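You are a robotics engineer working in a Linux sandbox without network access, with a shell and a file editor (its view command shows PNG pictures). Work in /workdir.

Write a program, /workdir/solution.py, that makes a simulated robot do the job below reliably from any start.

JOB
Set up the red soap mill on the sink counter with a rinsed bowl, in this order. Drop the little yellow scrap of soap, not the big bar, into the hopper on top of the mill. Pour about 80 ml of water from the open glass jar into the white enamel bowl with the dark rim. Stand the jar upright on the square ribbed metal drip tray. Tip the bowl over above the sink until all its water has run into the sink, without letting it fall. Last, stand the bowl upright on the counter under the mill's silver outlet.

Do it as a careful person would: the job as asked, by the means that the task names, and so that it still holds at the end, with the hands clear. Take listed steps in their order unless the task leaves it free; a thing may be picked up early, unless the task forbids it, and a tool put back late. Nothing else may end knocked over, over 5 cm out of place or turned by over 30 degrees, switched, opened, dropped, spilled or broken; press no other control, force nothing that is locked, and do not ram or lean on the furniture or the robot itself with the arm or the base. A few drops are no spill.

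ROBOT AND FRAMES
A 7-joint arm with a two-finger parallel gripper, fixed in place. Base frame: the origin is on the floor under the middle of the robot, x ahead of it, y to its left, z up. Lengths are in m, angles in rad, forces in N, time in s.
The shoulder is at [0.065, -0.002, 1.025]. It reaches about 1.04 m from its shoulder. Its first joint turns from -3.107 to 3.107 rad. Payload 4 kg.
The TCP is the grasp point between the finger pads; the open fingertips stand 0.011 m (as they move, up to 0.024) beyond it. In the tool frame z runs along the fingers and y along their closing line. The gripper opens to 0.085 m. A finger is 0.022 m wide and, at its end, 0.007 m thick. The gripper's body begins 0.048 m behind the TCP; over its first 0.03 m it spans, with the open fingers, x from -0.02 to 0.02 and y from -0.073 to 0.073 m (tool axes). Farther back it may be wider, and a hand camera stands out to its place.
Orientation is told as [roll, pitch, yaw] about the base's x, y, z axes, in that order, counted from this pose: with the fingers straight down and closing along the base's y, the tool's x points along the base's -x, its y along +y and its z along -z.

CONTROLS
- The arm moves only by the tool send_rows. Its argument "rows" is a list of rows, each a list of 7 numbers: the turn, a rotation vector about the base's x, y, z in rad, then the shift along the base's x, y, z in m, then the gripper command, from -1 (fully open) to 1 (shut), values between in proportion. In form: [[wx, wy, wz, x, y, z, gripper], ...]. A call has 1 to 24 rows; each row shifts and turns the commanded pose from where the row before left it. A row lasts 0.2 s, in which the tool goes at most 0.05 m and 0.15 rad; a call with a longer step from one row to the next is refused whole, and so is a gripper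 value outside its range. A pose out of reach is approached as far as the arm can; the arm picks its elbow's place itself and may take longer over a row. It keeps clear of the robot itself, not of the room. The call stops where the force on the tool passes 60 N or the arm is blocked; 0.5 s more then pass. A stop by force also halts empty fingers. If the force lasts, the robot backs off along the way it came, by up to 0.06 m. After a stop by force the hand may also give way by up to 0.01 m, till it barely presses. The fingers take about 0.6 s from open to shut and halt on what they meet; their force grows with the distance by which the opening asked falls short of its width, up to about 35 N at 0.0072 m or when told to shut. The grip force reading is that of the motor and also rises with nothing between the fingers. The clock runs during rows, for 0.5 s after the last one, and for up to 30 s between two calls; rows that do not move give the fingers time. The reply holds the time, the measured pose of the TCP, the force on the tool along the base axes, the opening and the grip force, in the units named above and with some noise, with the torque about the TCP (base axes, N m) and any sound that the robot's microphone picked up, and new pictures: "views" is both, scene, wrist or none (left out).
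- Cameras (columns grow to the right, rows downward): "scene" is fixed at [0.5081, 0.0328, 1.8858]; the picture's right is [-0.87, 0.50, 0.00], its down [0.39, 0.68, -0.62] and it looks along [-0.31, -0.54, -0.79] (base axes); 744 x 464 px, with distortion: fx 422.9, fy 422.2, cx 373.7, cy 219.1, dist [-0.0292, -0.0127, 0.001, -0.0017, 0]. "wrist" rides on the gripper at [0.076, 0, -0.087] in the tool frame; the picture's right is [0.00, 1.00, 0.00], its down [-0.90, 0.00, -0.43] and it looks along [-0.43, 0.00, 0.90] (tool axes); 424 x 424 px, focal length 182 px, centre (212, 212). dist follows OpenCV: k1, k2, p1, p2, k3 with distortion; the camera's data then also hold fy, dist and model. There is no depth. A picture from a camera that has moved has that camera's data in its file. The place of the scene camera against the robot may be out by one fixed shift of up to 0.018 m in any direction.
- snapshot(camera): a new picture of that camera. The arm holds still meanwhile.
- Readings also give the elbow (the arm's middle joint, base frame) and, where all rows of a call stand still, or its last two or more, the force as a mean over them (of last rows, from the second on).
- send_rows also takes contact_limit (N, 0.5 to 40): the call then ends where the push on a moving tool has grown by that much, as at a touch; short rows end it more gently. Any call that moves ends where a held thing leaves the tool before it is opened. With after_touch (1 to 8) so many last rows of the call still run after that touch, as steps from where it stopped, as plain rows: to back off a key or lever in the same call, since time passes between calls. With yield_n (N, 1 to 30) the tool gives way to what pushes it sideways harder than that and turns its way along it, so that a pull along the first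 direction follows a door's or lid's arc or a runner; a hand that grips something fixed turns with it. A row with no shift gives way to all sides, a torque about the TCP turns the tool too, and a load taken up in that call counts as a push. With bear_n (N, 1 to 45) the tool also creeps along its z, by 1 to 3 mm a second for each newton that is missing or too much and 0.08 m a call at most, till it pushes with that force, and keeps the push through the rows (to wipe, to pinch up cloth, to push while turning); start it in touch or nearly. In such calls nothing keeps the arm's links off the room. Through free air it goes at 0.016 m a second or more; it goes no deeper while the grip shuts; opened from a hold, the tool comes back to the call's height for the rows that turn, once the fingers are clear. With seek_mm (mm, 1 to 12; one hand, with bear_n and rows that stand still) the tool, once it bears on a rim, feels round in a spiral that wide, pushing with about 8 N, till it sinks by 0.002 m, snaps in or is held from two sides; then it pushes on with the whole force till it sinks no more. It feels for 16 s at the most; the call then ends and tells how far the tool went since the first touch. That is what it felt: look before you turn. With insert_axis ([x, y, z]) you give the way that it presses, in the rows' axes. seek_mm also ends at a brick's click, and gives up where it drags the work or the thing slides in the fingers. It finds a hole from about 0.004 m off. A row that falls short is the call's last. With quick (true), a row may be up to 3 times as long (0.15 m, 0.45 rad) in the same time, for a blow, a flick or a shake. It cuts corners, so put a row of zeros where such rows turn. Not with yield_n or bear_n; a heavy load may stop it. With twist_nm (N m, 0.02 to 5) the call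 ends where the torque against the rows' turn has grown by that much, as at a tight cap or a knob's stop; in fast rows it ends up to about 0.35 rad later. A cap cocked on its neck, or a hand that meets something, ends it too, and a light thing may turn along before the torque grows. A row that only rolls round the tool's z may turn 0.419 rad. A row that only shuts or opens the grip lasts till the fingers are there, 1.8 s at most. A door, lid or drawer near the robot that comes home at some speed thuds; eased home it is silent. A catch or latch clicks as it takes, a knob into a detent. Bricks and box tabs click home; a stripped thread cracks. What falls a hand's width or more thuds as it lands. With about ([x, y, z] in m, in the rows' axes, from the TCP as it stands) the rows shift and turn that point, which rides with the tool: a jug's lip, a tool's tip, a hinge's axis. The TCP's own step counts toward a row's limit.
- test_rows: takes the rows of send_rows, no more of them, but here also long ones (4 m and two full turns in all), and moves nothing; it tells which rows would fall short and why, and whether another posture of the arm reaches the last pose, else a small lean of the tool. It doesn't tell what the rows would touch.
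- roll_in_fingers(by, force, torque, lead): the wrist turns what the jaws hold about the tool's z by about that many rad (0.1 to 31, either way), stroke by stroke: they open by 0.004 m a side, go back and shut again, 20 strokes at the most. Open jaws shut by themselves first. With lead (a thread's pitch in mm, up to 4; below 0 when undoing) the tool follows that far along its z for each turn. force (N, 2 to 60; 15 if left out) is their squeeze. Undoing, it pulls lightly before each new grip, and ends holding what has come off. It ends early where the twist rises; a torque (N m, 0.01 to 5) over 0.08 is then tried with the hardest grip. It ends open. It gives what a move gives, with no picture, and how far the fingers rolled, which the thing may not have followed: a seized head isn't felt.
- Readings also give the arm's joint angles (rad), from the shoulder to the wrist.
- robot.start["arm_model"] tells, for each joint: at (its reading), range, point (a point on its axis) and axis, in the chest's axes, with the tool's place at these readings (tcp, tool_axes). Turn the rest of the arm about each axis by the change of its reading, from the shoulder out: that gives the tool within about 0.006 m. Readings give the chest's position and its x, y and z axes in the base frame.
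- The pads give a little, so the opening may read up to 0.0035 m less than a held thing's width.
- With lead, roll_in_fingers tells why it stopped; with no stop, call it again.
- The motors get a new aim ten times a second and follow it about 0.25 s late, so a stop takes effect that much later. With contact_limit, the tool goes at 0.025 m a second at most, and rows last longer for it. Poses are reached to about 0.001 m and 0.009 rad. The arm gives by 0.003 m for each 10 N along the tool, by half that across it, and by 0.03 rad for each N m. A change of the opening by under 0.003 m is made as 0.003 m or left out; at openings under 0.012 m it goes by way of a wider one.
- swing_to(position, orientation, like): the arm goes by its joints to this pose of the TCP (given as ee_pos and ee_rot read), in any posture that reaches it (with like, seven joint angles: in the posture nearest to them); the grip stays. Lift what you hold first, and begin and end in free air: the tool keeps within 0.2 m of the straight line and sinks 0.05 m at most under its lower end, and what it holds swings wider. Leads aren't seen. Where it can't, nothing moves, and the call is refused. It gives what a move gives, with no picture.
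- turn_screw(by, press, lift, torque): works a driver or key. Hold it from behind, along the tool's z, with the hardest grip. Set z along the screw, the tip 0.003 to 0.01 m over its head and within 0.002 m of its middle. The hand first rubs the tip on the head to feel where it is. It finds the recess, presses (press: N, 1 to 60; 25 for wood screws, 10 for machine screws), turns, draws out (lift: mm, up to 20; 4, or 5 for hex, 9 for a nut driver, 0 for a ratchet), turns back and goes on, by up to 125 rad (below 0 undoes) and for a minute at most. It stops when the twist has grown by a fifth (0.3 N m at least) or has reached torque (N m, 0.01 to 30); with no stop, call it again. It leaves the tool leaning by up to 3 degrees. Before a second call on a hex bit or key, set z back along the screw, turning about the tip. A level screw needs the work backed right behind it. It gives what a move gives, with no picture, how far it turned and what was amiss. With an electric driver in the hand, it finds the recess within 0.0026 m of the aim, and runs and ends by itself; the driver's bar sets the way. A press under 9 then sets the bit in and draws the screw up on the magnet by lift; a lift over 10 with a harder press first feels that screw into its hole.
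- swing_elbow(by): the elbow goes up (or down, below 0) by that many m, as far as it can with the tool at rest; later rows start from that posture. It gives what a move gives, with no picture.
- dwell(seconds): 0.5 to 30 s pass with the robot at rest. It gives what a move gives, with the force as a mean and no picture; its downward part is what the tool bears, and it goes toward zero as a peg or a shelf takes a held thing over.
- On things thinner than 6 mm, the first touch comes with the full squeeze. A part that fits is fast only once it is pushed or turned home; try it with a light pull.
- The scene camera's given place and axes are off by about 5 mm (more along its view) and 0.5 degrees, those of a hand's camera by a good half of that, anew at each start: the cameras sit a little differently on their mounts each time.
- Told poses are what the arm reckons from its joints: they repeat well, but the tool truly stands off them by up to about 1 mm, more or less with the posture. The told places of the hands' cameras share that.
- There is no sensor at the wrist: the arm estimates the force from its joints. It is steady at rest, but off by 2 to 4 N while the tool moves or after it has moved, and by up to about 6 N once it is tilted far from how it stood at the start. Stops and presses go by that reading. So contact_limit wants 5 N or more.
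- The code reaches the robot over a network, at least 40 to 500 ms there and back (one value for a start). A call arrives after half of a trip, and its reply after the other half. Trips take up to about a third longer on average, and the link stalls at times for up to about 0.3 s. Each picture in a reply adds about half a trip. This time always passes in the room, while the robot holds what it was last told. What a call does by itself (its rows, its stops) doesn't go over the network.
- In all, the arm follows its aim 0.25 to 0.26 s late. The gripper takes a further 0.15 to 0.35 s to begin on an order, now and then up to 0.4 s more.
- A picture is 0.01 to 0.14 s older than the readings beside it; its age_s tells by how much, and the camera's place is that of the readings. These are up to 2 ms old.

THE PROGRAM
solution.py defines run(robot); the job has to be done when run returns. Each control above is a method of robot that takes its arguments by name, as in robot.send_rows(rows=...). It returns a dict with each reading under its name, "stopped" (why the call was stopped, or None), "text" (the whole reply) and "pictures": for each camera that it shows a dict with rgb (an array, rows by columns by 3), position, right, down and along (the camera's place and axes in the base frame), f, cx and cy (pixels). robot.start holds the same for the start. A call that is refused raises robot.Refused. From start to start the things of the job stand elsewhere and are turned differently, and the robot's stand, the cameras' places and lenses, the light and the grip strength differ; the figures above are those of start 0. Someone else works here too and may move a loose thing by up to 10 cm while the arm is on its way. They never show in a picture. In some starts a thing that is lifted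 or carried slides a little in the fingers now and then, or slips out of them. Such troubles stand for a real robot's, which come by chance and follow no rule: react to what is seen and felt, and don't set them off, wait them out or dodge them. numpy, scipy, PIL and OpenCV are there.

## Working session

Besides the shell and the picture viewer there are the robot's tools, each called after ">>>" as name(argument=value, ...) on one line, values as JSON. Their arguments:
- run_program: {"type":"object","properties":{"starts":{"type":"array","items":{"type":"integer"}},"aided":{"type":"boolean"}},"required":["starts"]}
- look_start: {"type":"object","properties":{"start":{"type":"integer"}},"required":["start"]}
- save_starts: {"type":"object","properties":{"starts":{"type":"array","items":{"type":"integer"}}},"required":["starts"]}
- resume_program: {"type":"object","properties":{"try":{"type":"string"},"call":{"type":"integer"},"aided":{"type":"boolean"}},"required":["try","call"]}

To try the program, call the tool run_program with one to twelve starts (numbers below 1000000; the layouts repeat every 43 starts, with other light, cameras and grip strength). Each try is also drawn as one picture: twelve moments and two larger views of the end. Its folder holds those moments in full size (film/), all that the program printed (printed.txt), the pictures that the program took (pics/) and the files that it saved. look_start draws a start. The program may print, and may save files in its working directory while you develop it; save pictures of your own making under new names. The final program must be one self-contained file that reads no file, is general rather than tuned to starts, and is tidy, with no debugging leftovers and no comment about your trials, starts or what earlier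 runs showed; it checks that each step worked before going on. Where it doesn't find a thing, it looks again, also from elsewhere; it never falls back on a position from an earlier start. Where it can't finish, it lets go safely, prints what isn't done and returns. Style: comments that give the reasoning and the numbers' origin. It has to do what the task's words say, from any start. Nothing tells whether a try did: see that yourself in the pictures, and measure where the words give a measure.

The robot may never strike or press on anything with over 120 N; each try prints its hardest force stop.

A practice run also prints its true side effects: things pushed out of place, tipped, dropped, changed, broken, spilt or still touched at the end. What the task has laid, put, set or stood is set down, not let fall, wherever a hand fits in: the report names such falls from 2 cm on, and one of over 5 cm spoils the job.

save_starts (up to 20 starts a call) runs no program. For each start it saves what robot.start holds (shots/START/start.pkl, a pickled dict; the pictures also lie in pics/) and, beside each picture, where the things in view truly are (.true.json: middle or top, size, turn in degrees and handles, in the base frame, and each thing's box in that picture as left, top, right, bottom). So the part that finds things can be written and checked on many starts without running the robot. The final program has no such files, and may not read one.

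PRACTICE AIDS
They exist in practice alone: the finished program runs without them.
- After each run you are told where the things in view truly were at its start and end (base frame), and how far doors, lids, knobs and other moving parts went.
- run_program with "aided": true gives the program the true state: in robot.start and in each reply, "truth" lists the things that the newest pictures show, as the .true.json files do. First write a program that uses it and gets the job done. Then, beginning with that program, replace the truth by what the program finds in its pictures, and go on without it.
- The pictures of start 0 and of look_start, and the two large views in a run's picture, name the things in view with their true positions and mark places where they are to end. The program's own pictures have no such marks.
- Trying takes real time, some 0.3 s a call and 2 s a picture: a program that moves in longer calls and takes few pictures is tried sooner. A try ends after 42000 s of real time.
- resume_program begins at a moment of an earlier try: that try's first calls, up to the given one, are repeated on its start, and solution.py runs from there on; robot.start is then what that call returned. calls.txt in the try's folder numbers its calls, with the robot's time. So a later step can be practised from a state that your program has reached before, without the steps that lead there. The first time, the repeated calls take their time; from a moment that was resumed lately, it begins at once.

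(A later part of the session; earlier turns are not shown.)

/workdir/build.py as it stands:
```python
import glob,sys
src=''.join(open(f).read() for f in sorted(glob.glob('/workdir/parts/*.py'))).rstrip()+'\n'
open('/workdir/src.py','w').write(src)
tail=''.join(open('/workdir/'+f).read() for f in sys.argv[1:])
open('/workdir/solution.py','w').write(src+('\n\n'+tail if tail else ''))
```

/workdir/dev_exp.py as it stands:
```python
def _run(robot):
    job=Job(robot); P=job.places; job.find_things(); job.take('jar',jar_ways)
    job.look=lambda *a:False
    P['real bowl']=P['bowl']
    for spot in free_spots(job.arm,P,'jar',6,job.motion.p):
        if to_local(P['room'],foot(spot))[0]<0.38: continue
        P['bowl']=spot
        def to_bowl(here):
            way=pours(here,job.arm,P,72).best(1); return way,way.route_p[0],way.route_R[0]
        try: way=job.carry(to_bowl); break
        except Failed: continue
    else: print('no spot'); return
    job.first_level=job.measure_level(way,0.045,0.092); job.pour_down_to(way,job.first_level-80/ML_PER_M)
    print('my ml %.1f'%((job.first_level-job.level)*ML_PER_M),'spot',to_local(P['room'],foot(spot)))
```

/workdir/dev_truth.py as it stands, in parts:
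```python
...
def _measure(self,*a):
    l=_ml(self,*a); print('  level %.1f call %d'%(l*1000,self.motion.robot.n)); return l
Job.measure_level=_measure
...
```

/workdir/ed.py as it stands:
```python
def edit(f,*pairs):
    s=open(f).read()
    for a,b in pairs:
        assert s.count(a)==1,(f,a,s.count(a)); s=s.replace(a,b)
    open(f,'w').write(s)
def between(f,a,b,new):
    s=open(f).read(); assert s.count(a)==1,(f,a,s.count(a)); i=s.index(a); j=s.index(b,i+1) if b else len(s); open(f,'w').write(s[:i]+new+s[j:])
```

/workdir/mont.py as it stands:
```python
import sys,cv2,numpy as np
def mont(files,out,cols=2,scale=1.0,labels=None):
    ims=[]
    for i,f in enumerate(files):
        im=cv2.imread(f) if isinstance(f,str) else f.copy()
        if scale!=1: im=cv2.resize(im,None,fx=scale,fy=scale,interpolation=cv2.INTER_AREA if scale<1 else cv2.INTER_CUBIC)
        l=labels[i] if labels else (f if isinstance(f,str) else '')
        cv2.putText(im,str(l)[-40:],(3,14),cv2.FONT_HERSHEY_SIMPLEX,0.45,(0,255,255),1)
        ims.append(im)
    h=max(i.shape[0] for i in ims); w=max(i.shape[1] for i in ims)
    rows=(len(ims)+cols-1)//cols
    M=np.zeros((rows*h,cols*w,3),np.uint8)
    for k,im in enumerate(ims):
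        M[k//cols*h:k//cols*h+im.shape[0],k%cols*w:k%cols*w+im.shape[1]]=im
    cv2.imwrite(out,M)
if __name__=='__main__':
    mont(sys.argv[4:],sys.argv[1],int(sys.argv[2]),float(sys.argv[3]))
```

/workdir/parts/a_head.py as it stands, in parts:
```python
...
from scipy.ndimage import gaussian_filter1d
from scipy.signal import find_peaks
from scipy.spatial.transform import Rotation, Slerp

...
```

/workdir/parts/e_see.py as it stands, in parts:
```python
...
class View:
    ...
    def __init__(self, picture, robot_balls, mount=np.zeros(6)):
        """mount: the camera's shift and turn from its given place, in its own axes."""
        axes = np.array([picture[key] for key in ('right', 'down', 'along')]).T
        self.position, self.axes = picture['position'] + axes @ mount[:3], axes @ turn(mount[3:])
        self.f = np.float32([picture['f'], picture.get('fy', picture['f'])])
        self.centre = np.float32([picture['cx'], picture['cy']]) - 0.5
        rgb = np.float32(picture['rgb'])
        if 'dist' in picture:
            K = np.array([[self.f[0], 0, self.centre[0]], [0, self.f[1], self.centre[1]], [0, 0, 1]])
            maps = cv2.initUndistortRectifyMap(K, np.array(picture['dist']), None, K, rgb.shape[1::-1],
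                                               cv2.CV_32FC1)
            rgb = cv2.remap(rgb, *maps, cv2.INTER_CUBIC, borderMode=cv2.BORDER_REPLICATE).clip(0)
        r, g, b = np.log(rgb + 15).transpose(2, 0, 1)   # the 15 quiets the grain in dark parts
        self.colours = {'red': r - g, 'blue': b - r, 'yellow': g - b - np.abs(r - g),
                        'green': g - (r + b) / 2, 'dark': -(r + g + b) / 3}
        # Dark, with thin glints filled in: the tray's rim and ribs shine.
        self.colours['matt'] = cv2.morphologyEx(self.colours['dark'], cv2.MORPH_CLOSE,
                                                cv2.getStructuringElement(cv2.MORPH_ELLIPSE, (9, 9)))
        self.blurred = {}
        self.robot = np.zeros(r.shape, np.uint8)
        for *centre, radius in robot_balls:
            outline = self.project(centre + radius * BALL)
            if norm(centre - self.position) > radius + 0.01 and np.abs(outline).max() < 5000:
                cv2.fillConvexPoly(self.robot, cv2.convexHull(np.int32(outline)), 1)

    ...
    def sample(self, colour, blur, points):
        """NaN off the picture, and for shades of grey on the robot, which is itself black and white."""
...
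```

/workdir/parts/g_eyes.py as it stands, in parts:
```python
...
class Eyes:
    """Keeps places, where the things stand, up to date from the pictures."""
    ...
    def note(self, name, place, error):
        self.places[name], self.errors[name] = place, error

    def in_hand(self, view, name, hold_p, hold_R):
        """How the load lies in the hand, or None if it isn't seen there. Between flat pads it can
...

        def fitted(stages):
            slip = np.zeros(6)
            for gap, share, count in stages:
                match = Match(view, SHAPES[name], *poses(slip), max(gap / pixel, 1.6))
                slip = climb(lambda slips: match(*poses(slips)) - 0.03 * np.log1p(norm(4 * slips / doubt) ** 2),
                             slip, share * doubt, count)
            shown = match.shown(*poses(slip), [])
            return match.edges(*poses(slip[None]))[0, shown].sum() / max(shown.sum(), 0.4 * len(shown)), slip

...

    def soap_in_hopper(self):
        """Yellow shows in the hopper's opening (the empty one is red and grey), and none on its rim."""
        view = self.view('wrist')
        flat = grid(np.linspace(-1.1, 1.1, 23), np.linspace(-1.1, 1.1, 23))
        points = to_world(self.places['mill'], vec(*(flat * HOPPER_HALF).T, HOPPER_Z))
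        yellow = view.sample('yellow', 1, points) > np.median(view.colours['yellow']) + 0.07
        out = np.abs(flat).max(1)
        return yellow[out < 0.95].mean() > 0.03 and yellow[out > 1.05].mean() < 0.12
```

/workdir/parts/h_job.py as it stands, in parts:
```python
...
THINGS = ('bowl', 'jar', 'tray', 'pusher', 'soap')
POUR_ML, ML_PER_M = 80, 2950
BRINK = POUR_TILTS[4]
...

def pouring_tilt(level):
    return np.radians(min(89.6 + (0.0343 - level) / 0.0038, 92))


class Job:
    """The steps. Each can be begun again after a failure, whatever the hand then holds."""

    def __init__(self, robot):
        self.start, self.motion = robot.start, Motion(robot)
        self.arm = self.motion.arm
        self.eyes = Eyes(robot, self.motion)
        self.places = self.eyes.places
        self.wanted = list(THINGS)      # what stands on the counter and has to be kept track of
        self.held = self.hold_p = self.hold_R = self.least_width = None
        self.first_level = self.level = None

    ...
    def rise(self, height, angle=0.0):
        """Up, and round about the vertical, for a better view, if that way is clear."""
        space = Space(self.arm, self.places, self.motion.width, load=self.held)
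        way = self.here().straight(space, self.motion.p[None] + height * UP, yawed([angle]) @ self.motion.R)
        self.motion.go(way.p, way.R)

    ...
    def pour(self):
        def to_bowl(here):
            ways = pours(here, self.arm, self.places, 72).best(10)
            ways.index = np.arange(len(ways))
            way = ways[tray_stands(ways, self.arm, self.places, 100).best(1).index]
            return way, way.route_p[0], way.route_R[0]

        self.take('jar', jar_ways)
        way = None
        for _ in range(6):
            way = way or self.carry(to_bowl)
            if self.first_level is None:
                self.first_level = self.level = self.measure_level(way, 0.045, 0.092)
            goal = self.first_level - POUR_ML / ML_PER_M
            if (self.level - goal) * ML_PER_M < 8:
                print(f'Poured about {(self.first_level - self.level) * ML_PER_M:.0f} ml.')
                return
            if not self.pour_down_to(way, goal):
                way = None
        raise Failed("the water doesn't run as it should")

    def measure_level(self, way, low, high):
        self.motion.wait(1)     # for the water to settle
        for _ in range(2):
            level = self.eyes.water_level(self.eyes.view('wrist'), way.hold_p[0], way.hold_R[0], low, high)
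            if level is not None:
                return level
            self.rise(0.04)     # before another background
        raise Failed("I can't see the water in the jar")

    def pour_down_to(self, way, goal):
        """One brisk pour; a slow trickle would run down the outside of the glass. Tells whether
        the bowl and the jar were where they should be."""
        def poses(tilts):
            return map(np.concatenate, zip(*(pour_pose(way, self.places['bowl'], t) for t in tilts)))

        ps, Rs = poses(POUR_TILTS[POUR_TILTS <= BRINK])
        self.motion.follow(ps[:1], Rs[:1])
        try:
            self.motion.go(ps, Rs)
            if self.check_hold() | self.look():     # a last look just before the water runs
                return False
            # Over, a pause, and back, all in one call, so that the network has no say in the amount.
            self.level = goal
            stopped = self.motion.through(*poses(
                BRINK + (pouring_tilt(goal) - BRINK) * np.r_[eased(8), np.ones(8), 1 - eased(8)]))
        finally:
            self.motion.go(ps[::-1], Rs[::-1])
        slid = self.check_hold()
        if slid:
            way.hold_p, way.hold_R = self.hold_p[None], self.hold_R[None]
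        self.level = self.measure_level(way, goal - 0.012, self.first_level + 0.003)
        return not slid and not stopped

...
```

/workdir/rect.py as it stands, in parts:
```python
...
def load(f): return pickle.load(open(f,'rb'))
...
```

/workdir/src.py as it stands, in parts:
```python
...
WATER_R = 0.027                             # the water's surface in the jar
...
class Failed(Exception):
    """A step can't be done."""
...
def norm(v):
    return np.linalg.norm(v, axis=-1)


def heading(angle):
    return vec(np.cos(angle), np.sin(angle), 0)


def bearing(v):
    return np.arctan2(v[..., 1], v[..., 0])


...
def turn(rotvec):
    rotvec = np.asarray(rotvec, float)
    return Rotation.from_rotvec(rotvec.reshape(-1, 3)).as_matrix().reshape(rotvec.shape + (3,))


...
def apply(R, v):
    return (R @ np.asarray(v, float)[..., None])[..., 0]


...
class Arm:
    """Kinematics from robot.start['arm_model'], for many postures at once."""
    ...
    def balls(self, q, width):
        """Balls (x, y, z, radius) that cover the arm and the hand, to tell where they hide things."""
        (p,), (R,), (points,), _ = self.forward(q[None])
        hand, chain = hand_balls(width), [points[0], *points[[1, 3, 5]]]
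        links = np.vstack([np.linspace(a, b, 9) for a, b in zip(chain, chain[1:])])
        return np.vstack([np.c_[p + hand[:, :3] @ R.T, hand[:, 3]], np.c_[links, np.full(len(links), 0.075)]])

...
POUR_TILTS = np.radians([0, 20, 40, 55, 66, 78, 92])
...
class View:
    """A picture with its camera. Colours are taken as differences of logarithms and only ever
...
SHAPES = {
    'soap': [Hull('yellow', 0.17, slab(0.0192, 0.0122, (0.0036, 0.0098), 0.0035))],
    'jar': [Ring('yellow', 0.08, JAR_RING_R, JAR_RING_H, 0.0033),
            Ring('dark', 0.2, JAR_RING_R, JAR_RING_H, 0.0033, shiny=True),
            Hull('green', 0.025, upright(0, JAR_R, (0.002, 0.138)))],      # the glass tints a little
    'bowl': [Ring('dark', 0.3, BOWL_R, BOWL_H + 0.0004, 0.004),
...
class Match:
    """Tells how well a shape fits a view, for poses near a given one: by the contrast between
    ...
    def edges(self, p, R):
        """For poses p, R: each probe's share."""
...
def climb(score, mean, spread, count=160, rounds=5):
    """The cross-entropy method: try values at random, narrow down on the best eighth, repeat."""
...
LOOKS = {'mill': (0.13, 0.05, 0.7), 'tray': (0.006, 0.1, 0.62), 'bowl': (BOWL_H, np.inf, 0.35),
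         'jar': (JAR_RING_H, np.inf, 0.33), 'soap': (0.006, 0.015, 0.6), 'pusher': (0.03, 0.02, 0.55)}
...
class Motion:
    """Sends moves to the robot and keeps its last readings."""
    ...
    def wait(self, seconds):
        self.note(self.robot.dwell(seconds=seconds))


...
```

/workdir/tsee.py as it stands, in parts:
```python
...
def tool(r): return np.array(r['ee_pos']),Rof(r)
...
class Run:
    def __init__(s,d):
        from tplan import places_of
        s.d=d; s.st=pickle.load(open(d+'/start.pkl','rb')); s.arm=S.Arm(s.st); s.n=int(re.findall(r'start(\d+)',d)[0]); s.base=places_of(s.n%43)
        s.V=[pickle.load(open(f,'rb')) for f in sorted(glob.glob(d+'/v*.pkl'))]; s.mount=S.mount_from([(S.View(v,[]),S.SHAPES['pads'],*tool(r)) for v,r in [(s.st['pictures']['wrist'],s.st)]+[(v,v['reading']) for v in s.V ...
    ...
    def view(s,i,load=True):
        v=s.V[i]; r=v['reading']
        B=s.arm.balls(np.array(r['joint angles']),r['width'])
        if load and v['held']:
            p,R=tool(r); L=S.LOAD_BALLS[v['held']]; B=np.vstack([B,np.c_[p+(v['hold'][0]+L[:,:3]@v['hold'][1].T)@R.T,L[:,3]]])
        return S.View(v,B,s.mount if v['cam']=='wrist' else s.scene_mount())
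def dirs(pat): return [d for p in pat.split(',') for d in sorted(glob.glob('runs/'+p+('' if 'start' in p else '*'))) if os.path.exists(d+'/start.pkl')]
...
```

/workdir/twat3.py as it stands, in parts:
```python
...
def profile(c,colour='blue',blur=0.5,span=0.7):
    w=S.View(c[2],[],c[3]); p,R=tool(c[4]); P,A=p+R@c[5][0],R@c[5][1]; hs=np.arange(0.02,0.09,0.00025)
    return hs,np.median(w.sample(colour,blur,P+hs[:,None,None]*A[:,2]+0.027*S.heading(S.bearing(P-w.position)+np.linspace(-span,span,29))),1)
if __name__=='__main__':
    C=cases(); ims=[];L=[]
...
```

View /workdir/v/a.png

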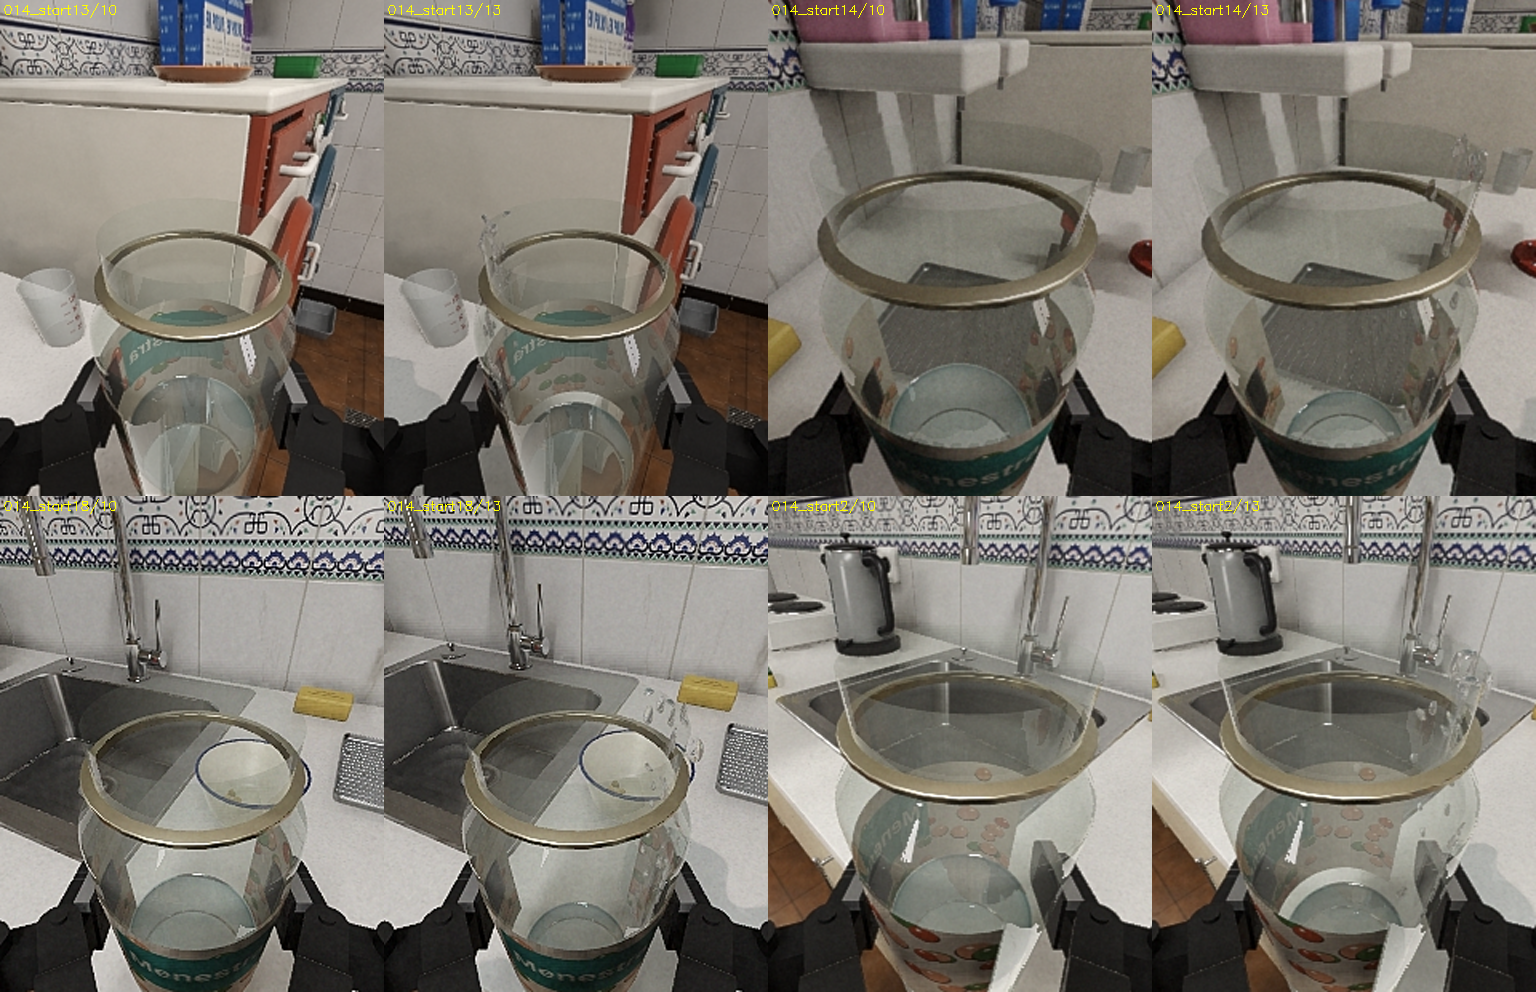

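```bash
cd /workdir && export OMP_NUM_THREADS=1 OPENBLAS_NUM_THREADS=1 && cat > th1.py <<'E'
from tsee import *
import sys
from scipy.ndimage import gaussian_filter1d
def fit(view,name,p,R,hold_p,hold_R,doubt,stages):
    def holds(slips):
        spin=S.turn(slips[...,3:]); return slips[...,:3]+S.apply(spin,hold_p),spin@hold_R
    def poses(slips):
        at,axes=holds(slips); return p+at@R.T,R@axes
    pixel=view.pixel(p+R@(hold_p+S.LOOKS[name][0]*hold_R[:,2])); slip=np.zeros(6)
    for gap,share,count in stages:
        match=S.Match(view,S.SHAPES[name],*poses(slip),max(gap/pixel,1.6))
        slip=S.climb(lambda s:match(*poses(s))-0.03*np.log1p(S.norm(4*s/doubt)**2),slip,share*doubt,count)
    shown=match.shown(*poses(slip),[])
    return match.edges(*poses(slip[None]))[0,shown].sum()/max(shown.sum(),0.4*len(shown)),slip,holds(slip)
st=[(0.004,1,1500),(0.002,0.25,300),(0.0008,0.1,300)]
if __name__=='__main__':
  for d in dirs(sys.argv[1]):
    V=[pickle.load(open(f,'rb')) for f in sorted(glob.glob(d+'/v*.pkl'))]; arm=S.Arm(pickle.load(open(d+'/start.pkl','rb'))); h0=None; print(d)
    for i,v in enumerate(V):
        if v['held']=='jar' and v['cam']=='wrist' and 'mounts' in v and 'look' not in v['who']:
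            h0=h0 or v['hold']; r=v['reading']; p,R=tool(r); w=S.View(v,arm.balls(np.array(r['joint angles']),r['width']),v['mounts']['wrist'])
            a=fit(w,'jar',p,R,*h0,np.array([.008,.002,.008,1e-5,1e-5,1e-5]),st[1:]); b=fit(w,'jar',p,R,*h0,np.array([.008,.002,.008,.005,.15,.005]),st[1:])
            print('  ',i,'shift %.2f'%a[0],(a[1][:3]*1000).round(1),' full %.2f'%b[0],(b[1][:3]*1000).round(1),'%.1f'%np.degrees(b[1][4]))
E
python3 th1.py 014,013
```

```text
runs/014_start10
   8 shift 0.50 [-0.7 -0.6  2.4]  full 0.50 [-0.7 -0.6  2.1] -0.2
   9 shift 0.50 [-0.8 -0.1  2. ]  full 0.50 [-0.8 -0.1  2. ] 0.0
   10 shift 0.51 [-0.9 -0.2  1.5]  full 0.51 [-0.9 -0.2  1.5] -0.1
   11 shift 0.51 [0.3 0.1 0.7]  full 0.52 [0.2 0.1 0.2] -0.3
   12 shift 0.48 [-0.9 -0.   1. ]  full 0.48 [-0.9 -0.1  1.1] 0.1
   13 shift 0.48 [-1.  -0.1  1.1]  full 0.48 [-1.  -0.1  1. ] -0.0
runs/014_start13
   8 shift 0.46 [0.2 0.1 0.9]  full 0.48 [0.2 0.1 0. ] -0.6
   9 shift 0.49 [-0.6 -0.4  2.1]  full 0.50 [-0.5 -0.2  0.6] -0.7
   10 shift 0.49 [-0.6 -0.4  1.9]  full 0.50 [-0.6 -0.1  0.2] -0.9
   11 shift 0.39 [-0.1 -0.   1.2]  full 0.42 [-0.4 -0.   0.4] -0.9
   12 shift 0.45 [-0.1 -0.4  1.3]  full 0.47 [-0.5 -0.4  0.5] -0.8
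   13 shift 0.43 [-0.  -0.1  0.4]  full 0.48 [-0.6 -0.2  0.1] -0.9
runs/014_start14
   8 shift 0.41 [-1.  -0.2 -0. ]  full 0.43 [-1.1 -0.3 -0.1] -0.3
   9 shift 0.51 [-0.4  0.   1.1]  full 0.52 [-0.5  0.2 -0. ] -0.7
   10 shift 0.49 [-0.3 -0.1  0.9]  full 0.50 [-0.5  0.1 -0.4] -0.8
   11 shift 0.48 [-0.5 -0.1  1.1]  full 0.50 [-0.7 -0.1 -0. ] -0.8
   12 shift 0.47 [-0.7  0.1 -0.4]  full 0.50 [-0.8 -0.2 -0. ] -0.5
   13 shift 0.44 [-0.3 -0.   0.5]  full 0.47 [-0.5 -0.  -0.2] -0.7
runs/014_start18
   8 shift 0.54 [-0.3 -0.1  0.3]  full 0.56 [-0.2  0.  -0.8] -0.6
   9 shift 0.42 [ 0.6  0.7 -1.2]  full 0.43 [0.5 1.2 1.8] 1.5
   10 shift 0.41 [-0.   0.1  0.4]  full 0.41 [-0.1  0.1 -0. ] -0.3
   11 shift 0.48 [ 0.3 -0.2 -0.4]  full 0.48 [ 0.3 -0.1 -0.4] 0.1
   12 shift 0.40 [-0.2  0.2 -0.3]  full 0.40 [0.6 0.4 0.6] 1.0
   13 shift 0.41 [-0.   0.1 -0.3]  full 0.42 [ 0.8 -0.  -0.8] 0.2
runs/014_start2
   8 shift 0.41 [-1.6  0.6  1.2]  full 0.45 [-1.9  0.7 -0.1] -0.9
   9 shift 0.29 [-1.5  0.9 -0.5]  full 0.30 [-1.7  0.8 -0.6] -0.5
   10 shift 0.24 [-1.4  0.4 -0.3]  full 0.27 [-1.6  0.6 -0.5] -0.6
   11 shift 0.34 [-1.6  0.3 -0.6]  full 0.34 [-1.3  0.2 -0.2] -0.8
   12 shift 0.25 [-1.3  0.6  0.2]  full 0.27 [-1.5  0.7 -0.6] -0.6
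   13 shift 0.24 [-1.5  0.8  0.2]  full 0.29 [-1.8  0.8 -1.4] -1.1
   14 shift 0.30 [-1.3  0.4  0.2]  full 0.35 [-1.5  0.7 -0.2] -0.6
runs/014_start4
   8 shift 0.49 [ 0.7 -0.2  1.3]  full 0.48 [ 0.7 -0.2  1.2] -0.1
   9 shift 0.50 [ 0.8  0.  -0.9]  full 0.52 [ 0.7  0.  -1. ] -0.6
   10 shift 0.51 [ 0.7  0.1 -1. ]  full 0.53 [ 0.6  0.  -0.8] -0.4
   11 shift 0.52 [ 0.2  0.1 -0.2]  full 0.54 [0.4 0.1 0.6] 0.8
   12 shift 0.49 [ 0.5  0.2 -0.9]  full 0.50 [ 0.4  0.3 -1.3] -0.8
   13 shift 0.47 [0.4 0.  0. ]  full 0.49 [ 0.4  0.  -0.8] -0.5
runs/013_start7
   0 shift 0.47 [ 0.3 -0.1 -0.7]  full 0.47 [ 0.4 -0.1 -0.6] -0.0
   1 shift 0.47 [ 0.3 -0.1 -0.6]  full 0.48 [ 0.4 -0.1 -0.5] -0.1
   2 shift 0.46 [ 0.6 -0.2 -0.2]  full 0.46 [ 0.6 -0.2 -0. ] 0.1
   3 shift 0.46 [ 0.5  0.1 -0.2]  full 0.47 [ 0.4  0.  -0.3] -0.3
   4 shift 0.46 [ 0.4  0.1 -0.3]  full 0.47 [ 0.3  0.  -0.4] -0.3
```

```bash
cd /workdir && export OMP_NUM_THREADS=1 OPENBLAS_NUM_THREADS=1 && cat > tw8.py <<'E'
from twat3 import *
C=pickle.load(open('watc.pkl','rb')); print(len(C))
ims=[];L=[]
for c in C:
    if c[0].startswith('011') and c[1] not in (0,3,4): continue
    im=np.full((150,250,3),255,np.uint8); k=250/70
    for h in range(20,91,10): cv2.line(im,(int((h-20)*k),0),(int((h-20)*k),240),(220,220,220))
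    hs,b=profile(c,'blue'); d=profile(c,'dark')[1]; g=profile(c,'green')[1]
    for y,cc in ((b,(255,170,170)),(b+0.15*d+0.5*g,(0,0,200))):
        y=y-y[40:200].max(); cv2.polylines(im,[np.int32(np.c_[(hs-0.02)*k*1000,35-450*y])],False,cc)
    im[:18]=0; ims.append(im); L.append(c[0])
mont(ims,'v/a.png',7,1,L)
E
python3 tw8.py
```

```text
78
```

View /workdir/v/a.png

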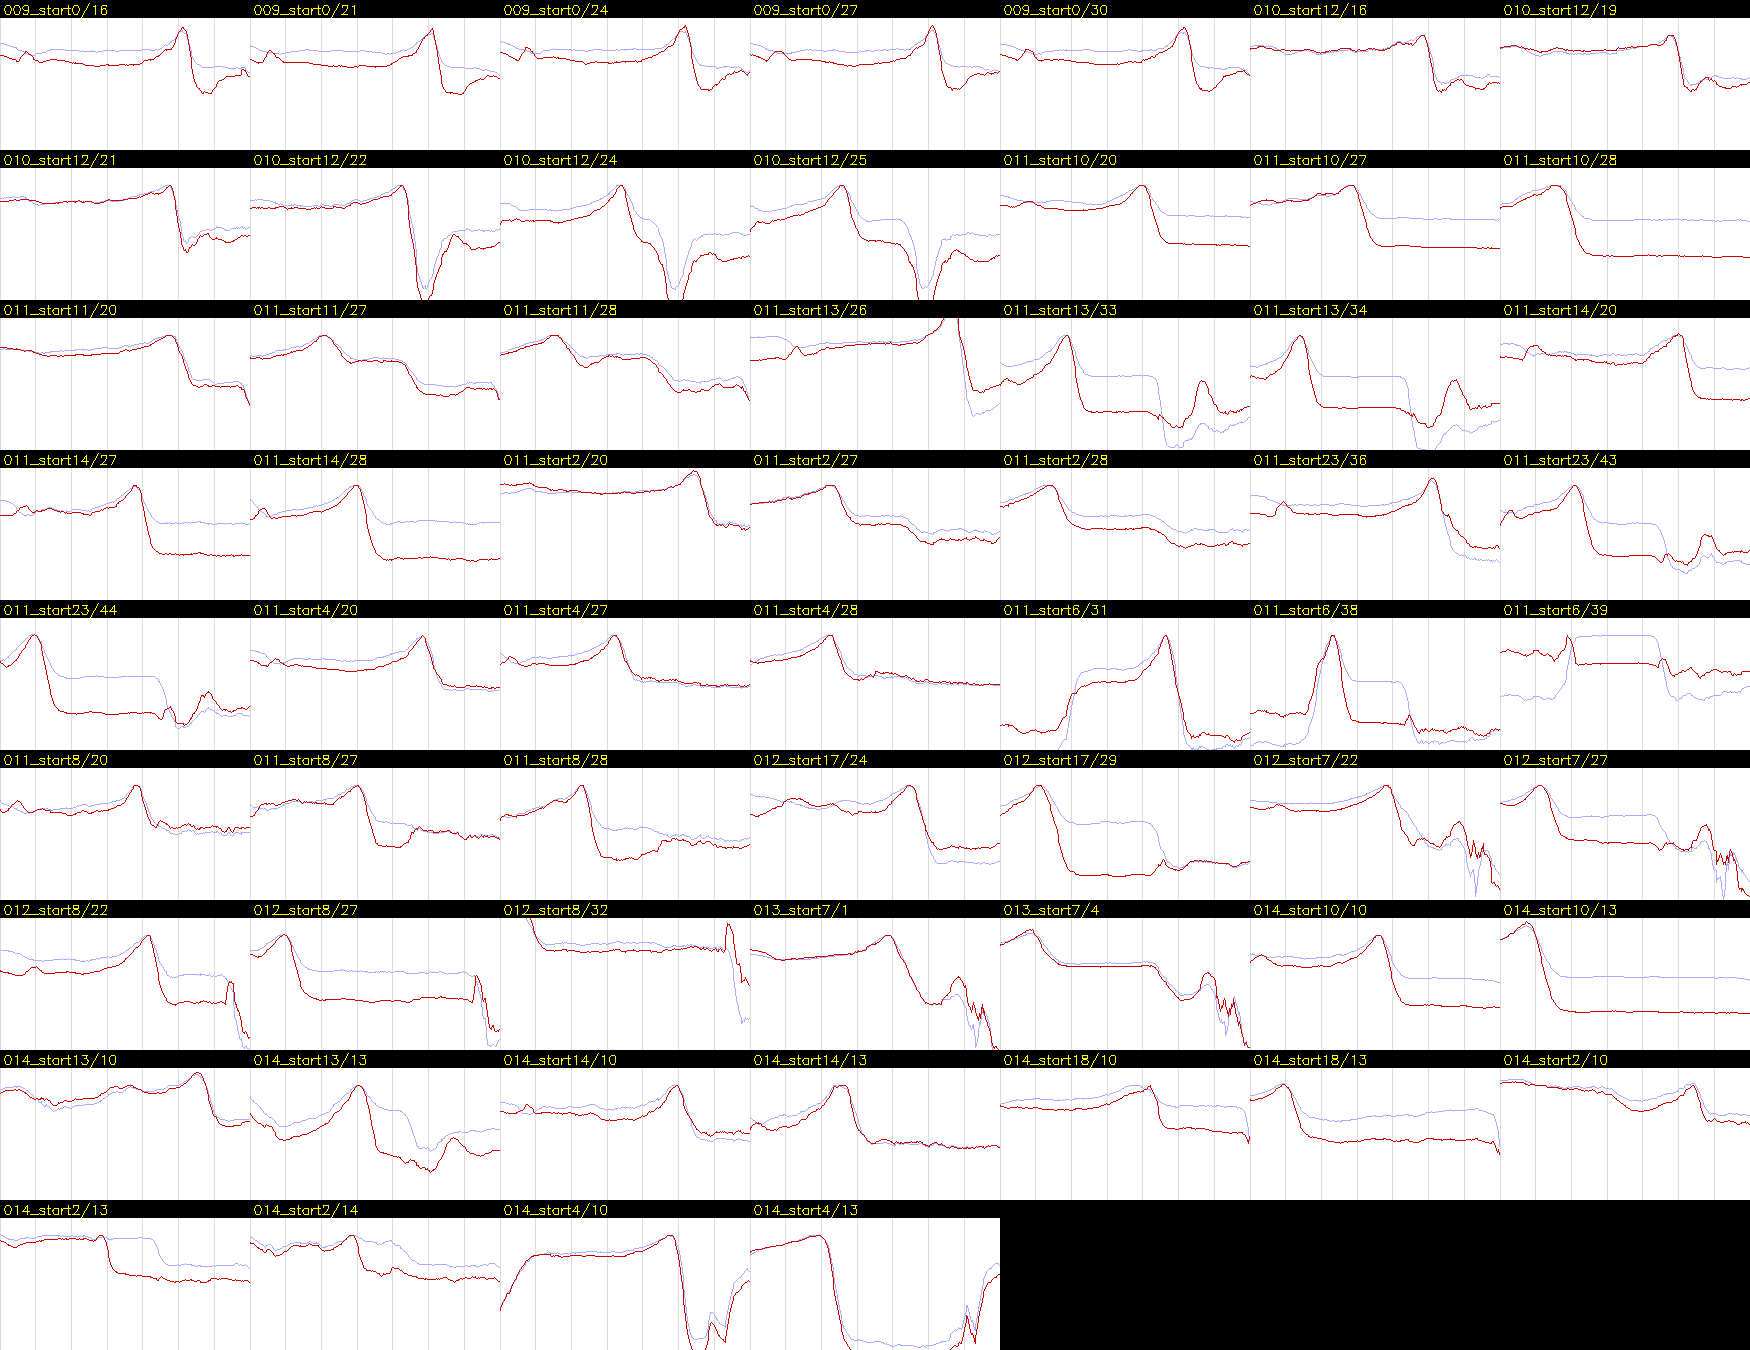

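```bash
cd /workdir && export OMP_NUM_THREADS=1 OPENBLAS_NUM_THREADS=1 && python3 - <<'E'
from ed import *
edit('parts/e_see.py',("""        self.blurred = {}
""","""        # Water is blue-green and darker than the white counter. In this mix, fitted to pictures of
        # the jar, its edge shows before any background, and the label's edge hardly does.
        self.colours['wet'] = self.colours['blue'] + 0.5 * self.colours['green'] + 0.15 * self.colours['dark']
        self.blurred = {}
"""))
between('parts/g_eyes.py','        def fitted(stages):','    def soap_in_hopper','''        def fitted(stages, free):
            slip = np.zeros(6)
            for gap, share, count in stages:
                match = Match(view, SHAPES[name], *poses(slip), max(gap / pixel, 1.6))
                slip = climb(lambda slips: match(*poses(slips)) - 0.03 * np.log1p(norm(4 * slips / doubt) ** 2),
                             slip, share * free * doubt, count)
            shown = match.shown(*poses(slip), [])
            return match.edges(*poses(slip[None]))[0, shown].sum() / max(shown.sum(), 0.4 * len(shown)), slip

        # Near where it was, and far and wide; the latter has to fit clearly better to be believed.
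        # The jar's ring tells its lean less well than the grip did, so near by it may only shift.
        pixel, needed = view.pixel(p + R @ (hold_p + LOOKS[name][0] * hold_R[:, 2])), LOOKS[name][2]
        stages = [(0.004, 1, 1500), (0.002, 0.25, 300), (0.0008, 0.1, 300)]
        near, wide = fitted(stages[1:], np.repeat([1, name != 'jar'], 3)), fitted(stages, 1)
        if wide[0] > max(needed, near[0] + 0.07):
            return holds(wide[1])
        return holds(near[1]) if near[0] > 0.6 * needed else None

    def water_level(self, view, hold_p, hold_R, low, high):
        """The water's height in the held, upright jar if it shows between low and high, else None.
        Its surface is a disc that looks wettest at the meniscus. Going up the far wall, the level
        is where that falls off: by 0.05 or more within 6 mm, whatever lies behind."""
        p, axis = self.motion.p + self.motion.R @ hold_p, self.motion.R @ hold_R[:, 2]
        levels = np.arange(low - 0.012, high + 0.006, 0.00025)
        arc = WATER_R * heading(bearing(p - view.position) + np.linspace(-0.7, 0.7, 29))
        wet = gaussian_filter1d(np.median(view.sample('wet', 0.5, p + levels[:, None, None] * axis + arc), 1), 2)
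        humps = [i for i in find_peaks(wet, prominence=0.003)[0] if wet[i:i + 25].min() < wet[i] - 0.05]
        if not humps:
            return None
        top = max(humps, key=lambda i: wet[i])
        level = levels[top + np.argmax(wet[top:] < wet[top] - 0.035)]
        return level if low < level < high else None

''')
E
python3 build.py dev_truth.py dev_log.py && cat > twat4.py <<'E'
from tsee import *
C=pickle.load(open('watc.pkl','rb'))
class Rb: pass
r=Rb(); r.start=pickle.load(open('runs/012_start7/start.pkl','rb')); m=S.Motion(r); e=S.Eyes(r,m); last=None; o=''
for c in C:
    if c[1]==0:
        print(o); o=c[0]+' '; h0=c[5]; d='runs/'+c[0].split('/')[0]
        if c[0]>'012': h0=next(v['hold'] for v in (pickle.load(open(f,'rb')) for f in sorted(glob.glob(d+'/v*.pkl'))) if v['held']=='jar')
    m.note(c[4]); e.mounts['wrist']=c[3]; w=e.view('wrist',c[2])
    h=e.in_hand(w,'jar',*h0) or h0
    if c[1]==0: h1=h
    f=lambda hold:(e.water_level(w,*hold,0.024,0.09) or 0)*1000
    o+=' %.1f/%.1f/%.1f'%(f(h0),f(h1),f(h))
print(o)
E
python3 twat4.py
```

```text
009_start0/16  73.3/73.3/73.3 72.5/72.5/73.0 73.3/73.3/73.3 72.8/72.8/73.0 73.0/73.3/73.0
010_start12/16  70.0/70.3/70.3 69.8/70.0/69.8 69.0/69.0/68.8 63.8/64.0/63.8 55.5/55.5/55.3 47.5/47.5/47.5
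011_start10/20  62.3/62.3/62.3 60.8/60.8/61.8 52.5/52.3/53.3 50.8/50.8/51.8 39.0/39.0/40.8
011_start11/20  70.5/70.5/70.5 63.0/63.0/63.0 0.0/0.0/0.0 45.0/45.0/44.8 39.3/39.0/39.5
011_start13/26  78.0/78.0/78.0 56.5/56.5/56.5 41.8/41.8/41.5 40.3/40.3/39.8 35.8/35.8/34.5
011_start14/20  71.8/71.8/71.8 71.0/71.0/70.8 64.5/64.5/63.5 60.0/60.0/59.3 52.0/52.0/51.3
011_start2/20  76.5/76.5/76.5 61.8/61.8/62.5 47.8/47.8/48.5 45.8/45.8/47.0 37.0/37.0/38.3
011_start23/36  73.3/73.3/73.3 55.3/55.3/55.0 43.8/43.8/43.3 43.3/43.3/42.5 32.0/32.0/31.3
011_start4/20  70.3/70.3/70.3 66.0/66.0/67.3 57.0/57.0/58.8 54.3/54.3/55.0 44.8/44.8/46.5
011_start6/31  68.0/68.3/68.3 61.8/62.0/62.0 49.0/49.3/48.5 44.8/44.8/45.5 0.0/0.0/0.0
011_start8/20  60.5/60.5/60.5 61.3/61.3/61.0 53.0/53.0/52.0 52.3/52.3/51.0 44.8/44.8/43.8
012_start17/24  69.5/66.5/66.5 37.0/32.8/33.0
012_start7/22  56.8/61.3/61.3 30.3/35.5/35.3
012_start8/22  58.8/62.0/62.0 27.5/31.5/31.8 0.0/26.3/26.3
013_start7/1  61.3/61.5/61.5 31.5/31.8/31.3
014_start10/10  59.8/59.3/59.3 30.8/30.3/31.0
014_start13/10  77.8/76.5/76.5 51.0/49.8/50.8
014_start14/10  71.8/71.3/71.3 46.8/46.3/46.5
014_start18/10  68.0/67.5/67.5 35.3/34.8/35.8
014_start2/10  73.3/75.3/75.3 0.0/49.3/48.8 47.0/49.5/49.0
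014_start4/10  71.8/72.0/72.0 44.8/45.0/44.0
```

```bash
cd /workdir && export OMP_NUM_THREADS=1 OPENBLAS_NUM_THREADS=1 && python3 - <<'E'
from ed import *
between('parts/g_eyes.py','        humps = [i for','    def soap_in_hopper','''        fall = wet[:-20] - wet[20:]
        if fall.max() < 0.035:
            return None
        top = np.argmax(np.where(fall < 0.035, -np.inf, wet[:-20] + fall))
        level = levels[top + np.argmax(wet[top:] < wet[top] - 0.03)]
        return level if low < level < high else None

''')
edit('parts/g_eyes.py',("is where that falls off: by 0.05 or more within 6 mm, whatever lies behind.","is where that falls off from high up, by 0.035 or more within 5 mm."))
edit('parts/a_head.py',("from scipy.signal import find_peaks\n",""))
E
python3 build.py dev_truth.py dev_log.py && python3 twat4.py
```

```text
009_start0/16  73.0/73.0/73.0 72.3/72.3/72.8 73.3/73.3/73.3 72.8/72.8/72.8 73.0/73.0/73.0
010_start12/16  70.0/70.0/70.0 69.8/69.8/69.8 68.8/68.8/68.8 63.8/63.8/63.8 55.5/55.5/55.3 47.5/47.5/47.5
011_start10/20  62.0/62.0/62.0 60.8/60.8/61.8 52.3/52.3/53.0 50.8/50.8/51.5 39.0/39.0/40.8
011_start11/20  70.5/70.5/70.5 63.0/63.0/63.0 48.0/48.0/48.0 44.8/44.8/44.5 38.8/38.8/39.3
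011_start13/26  78.0/78.0/78.0 56.5/56.5/56.5 41.8/41.8/41.5 40.0/40.0/39.8 35.8/35.8/34.3
011_start14/20  71.8/71.8/71.8 71.0/71.0/70.5 64.3/64.3/63.5 60.0/60.0/59.0 51.8/51.8/51.3
011_start2/20  76.5/76.5/76.5 61.5/61.5/62.3 47.8/47.8/48.5 45.5/45.5/47.0 36.8/36.8/38.0
011_start23/36  73.0/73.0/73.0 55.0/55.0/55.0 43.5/43.8/43.0 43.0/43.0/42.5 31.8/31.8/31.0
011_start4/20  70.0/70.3/70.3 66.0/66.0/67.3 57.0/57.0/58.5 54.3/54.3/54.8 44.5/44.5/46.5
011_start6/31  68.0/68.0/68.0 61.8/61.8/62.0 49.0/49.0/48.3 44.8/44.8/45.5 0.0/0.0/0.0
011_start8/20  60.3/60.3/60.3 61.0/61.0/60.8 53.0/53.0/52.0 52.3/52.0/51.0 44.5/44.5/43.8
012_start17/24  69.5/66.5/66.5 37.0/33.0/33.3
012_start7/22  56.8/61.3/61.3 30.0/35.5/35.3
012_start8/22  58.5/61.8/61.8 27.3/31.3/31.5 0.0/26.3/26.3
013_start7/1  61.3/61.3/61.3 31.3/31.5/31.0
014_start10/10  59.5/59.0/59.0 31.0/30.3/31.0
014_start13/10  77.5/76.5/76.5 51.0/49.8/50.5
014_start14/10  71.5/71.3/71.3 46.5/46.0/46.3
014_start18/10  67.8/67.3/67.3 35.3/34.8/35.8
014_start2/10  73.0/75.0/75.0 46.8/49.0/48.8 46.8/49.3/48.8
014_start4/10  71.8/72.0/72.0 45.0/45.3/44.3
```

```bash
cd /workdir && export OMP_NUM_THREADS=1 OPENBLAS_NUM_THREADS=1 && python3 - <<'E'
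from ed import *
f='parts/h_job.py'
between(f,'POUR_ML, ML_PER_M','MOVED =','''POUR_ML = 80
ML_PER_M = 2790     # of level: the jar is 59.6 mm wide inside
BRINK = POUR_TILTS[4]   # the water is still well short of the lip
''')
between(f,'def pouring_tilt','class Job','''def pouring_tilt(level):
    """The tilt at which the pour's 1.6 s pause leaves the water at this level, to about 1.5 mm.
    The jar lies nearly level then, so each degree counts for 4 mm."""
    return min(np.radians(88 + (0.041 - level) / 0.00395), POUR_TILTS[-1])


''')
edit(f,("self.first_level = self.level = None","self.first_level = self.level = self.aim = None     # of the water in the jar"))
between(f,"            if self.first_level is None:","    def pour_down_to",'''            if self.first_level is None:
                self.first_level = self.level = self.measure_level(way, 0.045, 0.092)
                if self.level is None:
                    raise Failed("I can't see the water in the jar")
                self.aim = self.level - POUR_ML / ML_PER_M
            # A top-up of less than 12 ml would only be a trickle, and no surer than the pour.
            poured = (self.first_level - self.level) * ML_PER_M
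            if poured > POUR_ML - 12:
                print(f'Poured about {poured:.0f} ml.')
                return
            if not self.pour_once(way):
                way = None
        raise Failed("the water doesn't run as it should")

    def measure_level(self, way, low, high):
        self.motion.wait(1)     # for the water to settle
        level = self.eyes.water_level(self.eyes.view('wrist'), way.hold_p[0], way.hold_R[0], low, high)
        if level is None:
            self.rise(0.04)     # before another background
            level = self.eyes.water_level(self.eyes.view('wrist'), way.hold_p[0], way.hold_R[0], low, high)
        return level

''')
edit(f,("def pour_down_to(self, way, goal):","def pour_once(self, way):"),
 ("self.level = goal\n","self.level = self.aim\n"),("pouring_tilt(goal)","pouring_tilt(self.aim)"),
 ("""        self.level = self.measure_level(way, goal - 0.012, self.first_level + 0.003)
""","""        # A level that shows nowhere above the aim has sunk behind the label's near side.
        self.level = self.measure_level(way, self.aim - 0.012, self.first_level + 0.003) or self.aim
        if not stopped:
            self.aim -= (self.level - self.aim) / 2
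"""))
edit('dev_truth.py',("print('  level %.1f call %d'%(l*1000,","print('  level %.1f call %d'%((l or 0)*1000,"))
edit('dev_exp.py',("job.pour_down_to(way,job.first_level-80/ML_PER_M)","job.aim=job.first_level-80/ML_PER_M; job.pour_once(way)"))
E
python3 build.py dev_truth.py dev_log.py && cat mock.py && timeout 500 python3 mock.py "[0,5]" 2>&1 | tail -20
```

```text
"""Kinematic stand-in for the robot: tests the job's logic and planning offline, with perfect eyes."""
import sys,time,pickle,io,contextlib,traceback,numpy as np
import src as S
from tplan import places_of
from scipy.spatial.transform import Rotation as Rot
class Mock:
    class Refused(Exception): pass
    def __init__(s,n,P):
        s.start=pickle.load(open(f'shots/{n}/start.pkl','rb')); s.arm=S.Arm(s.start); s.q=np.array(s.start['joint angles']); s.P=P; s.w=0.085; s.held=None; s.calls=0; s.travel=0; s.minroom=1
    def reply(s):
        p,R,_,_=s.arm.forward(s.q[None]); s.p,s.R=p[0],R[0]; s.calls+=1
        return {'joint angles':s.q.copy(),'ee_pos':s.p,'ee_rot':Rot.from_matrix(s.R@S.TOOL_DOWN).as_euler('xyz'),'width':s.w,'stopped':None,'mean force':[0,0,0]}
    def swing_to(s,position,orientation,like): s.travel+=np.abs(s.q-like).max(); s.q=np.array(like); return s.reply()
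    def dwell(s,seconds): return s.reply()
    def send_rows(s,rows,**kw):
        s.reply(); p,R=s.p,s.R
        for r in rows:
            assert np.linalg.norm(r[:3])<=0.15 and np.linalg.norm(r[3:6])<=0.05
            for k in range(3):
                p=p+np.array(r[3:6])/3; R=S.turn(np.array(r[:3])/3)@R; s.q=s.arm.track(s.q[None],p[None],R[None])[0]
            if s.arm.limit_room(s.q[None])[0]<0.02: print('LIMIT',s.q)
        s.reply(); w=(1-rows[-1][6])*0.085/2
        if s.held and w>s.size:
            if s.held!='soap' or (s.p+s.R@s.hp)[2]<1: s.P[s.held]=(s.p+s.R@s.hp)*[1,1,0]
            s.held=None
        elif not s.held and w<s.w-0.003:
            for n,sizes,h,rr in (('soap',(0.04,0.026),0.02,0.025),('jar',(0.064,),0.11,0.05),('bowl',(0.003,),0.06,0.07)):
                for size in sizes:
                    if n in s.P and w<size<s.w and (n!='soap' or abs(w+0.01-size)<0.002) and np.linalg.norm(S.foot(s.P[n])+h*S.UP-s.p)<rr:
                        s.held,s.size=n,size; s.hp=s.R.T@(S.foot(s.P.pop(n))-s.p)
        s.w=s.size if s.held else w
        return s.reply()
class Eyes:
    def __init__(s,robot,motion): s.robot,s.places,s.first_looks,s.l=robot,{},[],0.08
    def calibrate_wrist(s,p): s.first_looks.append(1)
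    def find_room(s,p): s.places['room']=s.robot.P['room']; s.places['mill']=s.robot.P['mill']
    def look(s,cams,names,*a): s.places.update({n:s.robot.P[n].copy() for n in names if n in s.robot.P})
    def view(s,c): return None
    def note(s,n,p,e): s.places[n]=p
    def in_hand(s,v,name,hp,hR): return (hp,hR) if s.robot.held==name else None
    def water_level(s,v,hp,hR,low,high): return 0.062 if low==0.045 else 0.027
    def soap_in_hopper(s): return True
S.Eyes=Eyes
def shaken(P,rng):
    """move one loose thing by up to 10 cm to a free place"""
    n=rng.choice(['soap','jar','bowl']); r={'soap':0.024,'jar':0.033,'bowl':0.062}[n]
    for _ in range(200):
        p=P[n]+S.heading(rng.uniform(0,7))*rng.uniform(0.04,0.1); l=S.to_local(P['room'],S.foot(p))
        pts=S.foot(p)+np.arange(0.005,{'soap':0.012,'jar':0.17,'bowl':0.06}[n],0.01)[:,None]*S.UP
        if l[1]>r and l[0]>0.27+r and all(so.distance(pts).min()>r+0.005 for k,v in P.items() if k not in(n,'room') for so in S.thing_solids(k,v)):
            P[n]=p; return n
def one(n,seed=None):
    P=places_of(n); P.setdefault('soap',S.to_world(P['mill'],[-0.2,-0.1,0])); tag=''
    if seed is not None: tag=shaken(P,np.random.default_rng(seed*100+n))
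    m=Mock(n,P); t=time.process_time(); o=io.StringIO()
    with contextlib.redirect_stdout(o):
        try: S.run(m)
        except Exception: print(traceback.format_exc()[-700:])
    return '%2d %s calls %d swing %.0f cpu %.0f | '%(n,tag,m.calls,m.travel,time.process_time()-t)+o.getvalue().strip().replace('\n',' / ')[:900]
def _one(a): return one(*a)
if __name__=='__main__':
    from multiprocessing import Pool
    with Pool(2) as p:
        for o in p.imap(_one,[(n,int(sys.argv[2]) if len(sys.argv)>2 else None) for n in eval(sys.argv[1])]): print(o,flush=True)
 0  calls 174 swing 12 cpu 25 | Poured about 98 ml. / All steps are done.
 5  calls 166 swing 9 cpu 26 | Poured about 98 ml. / All steps are done.
```

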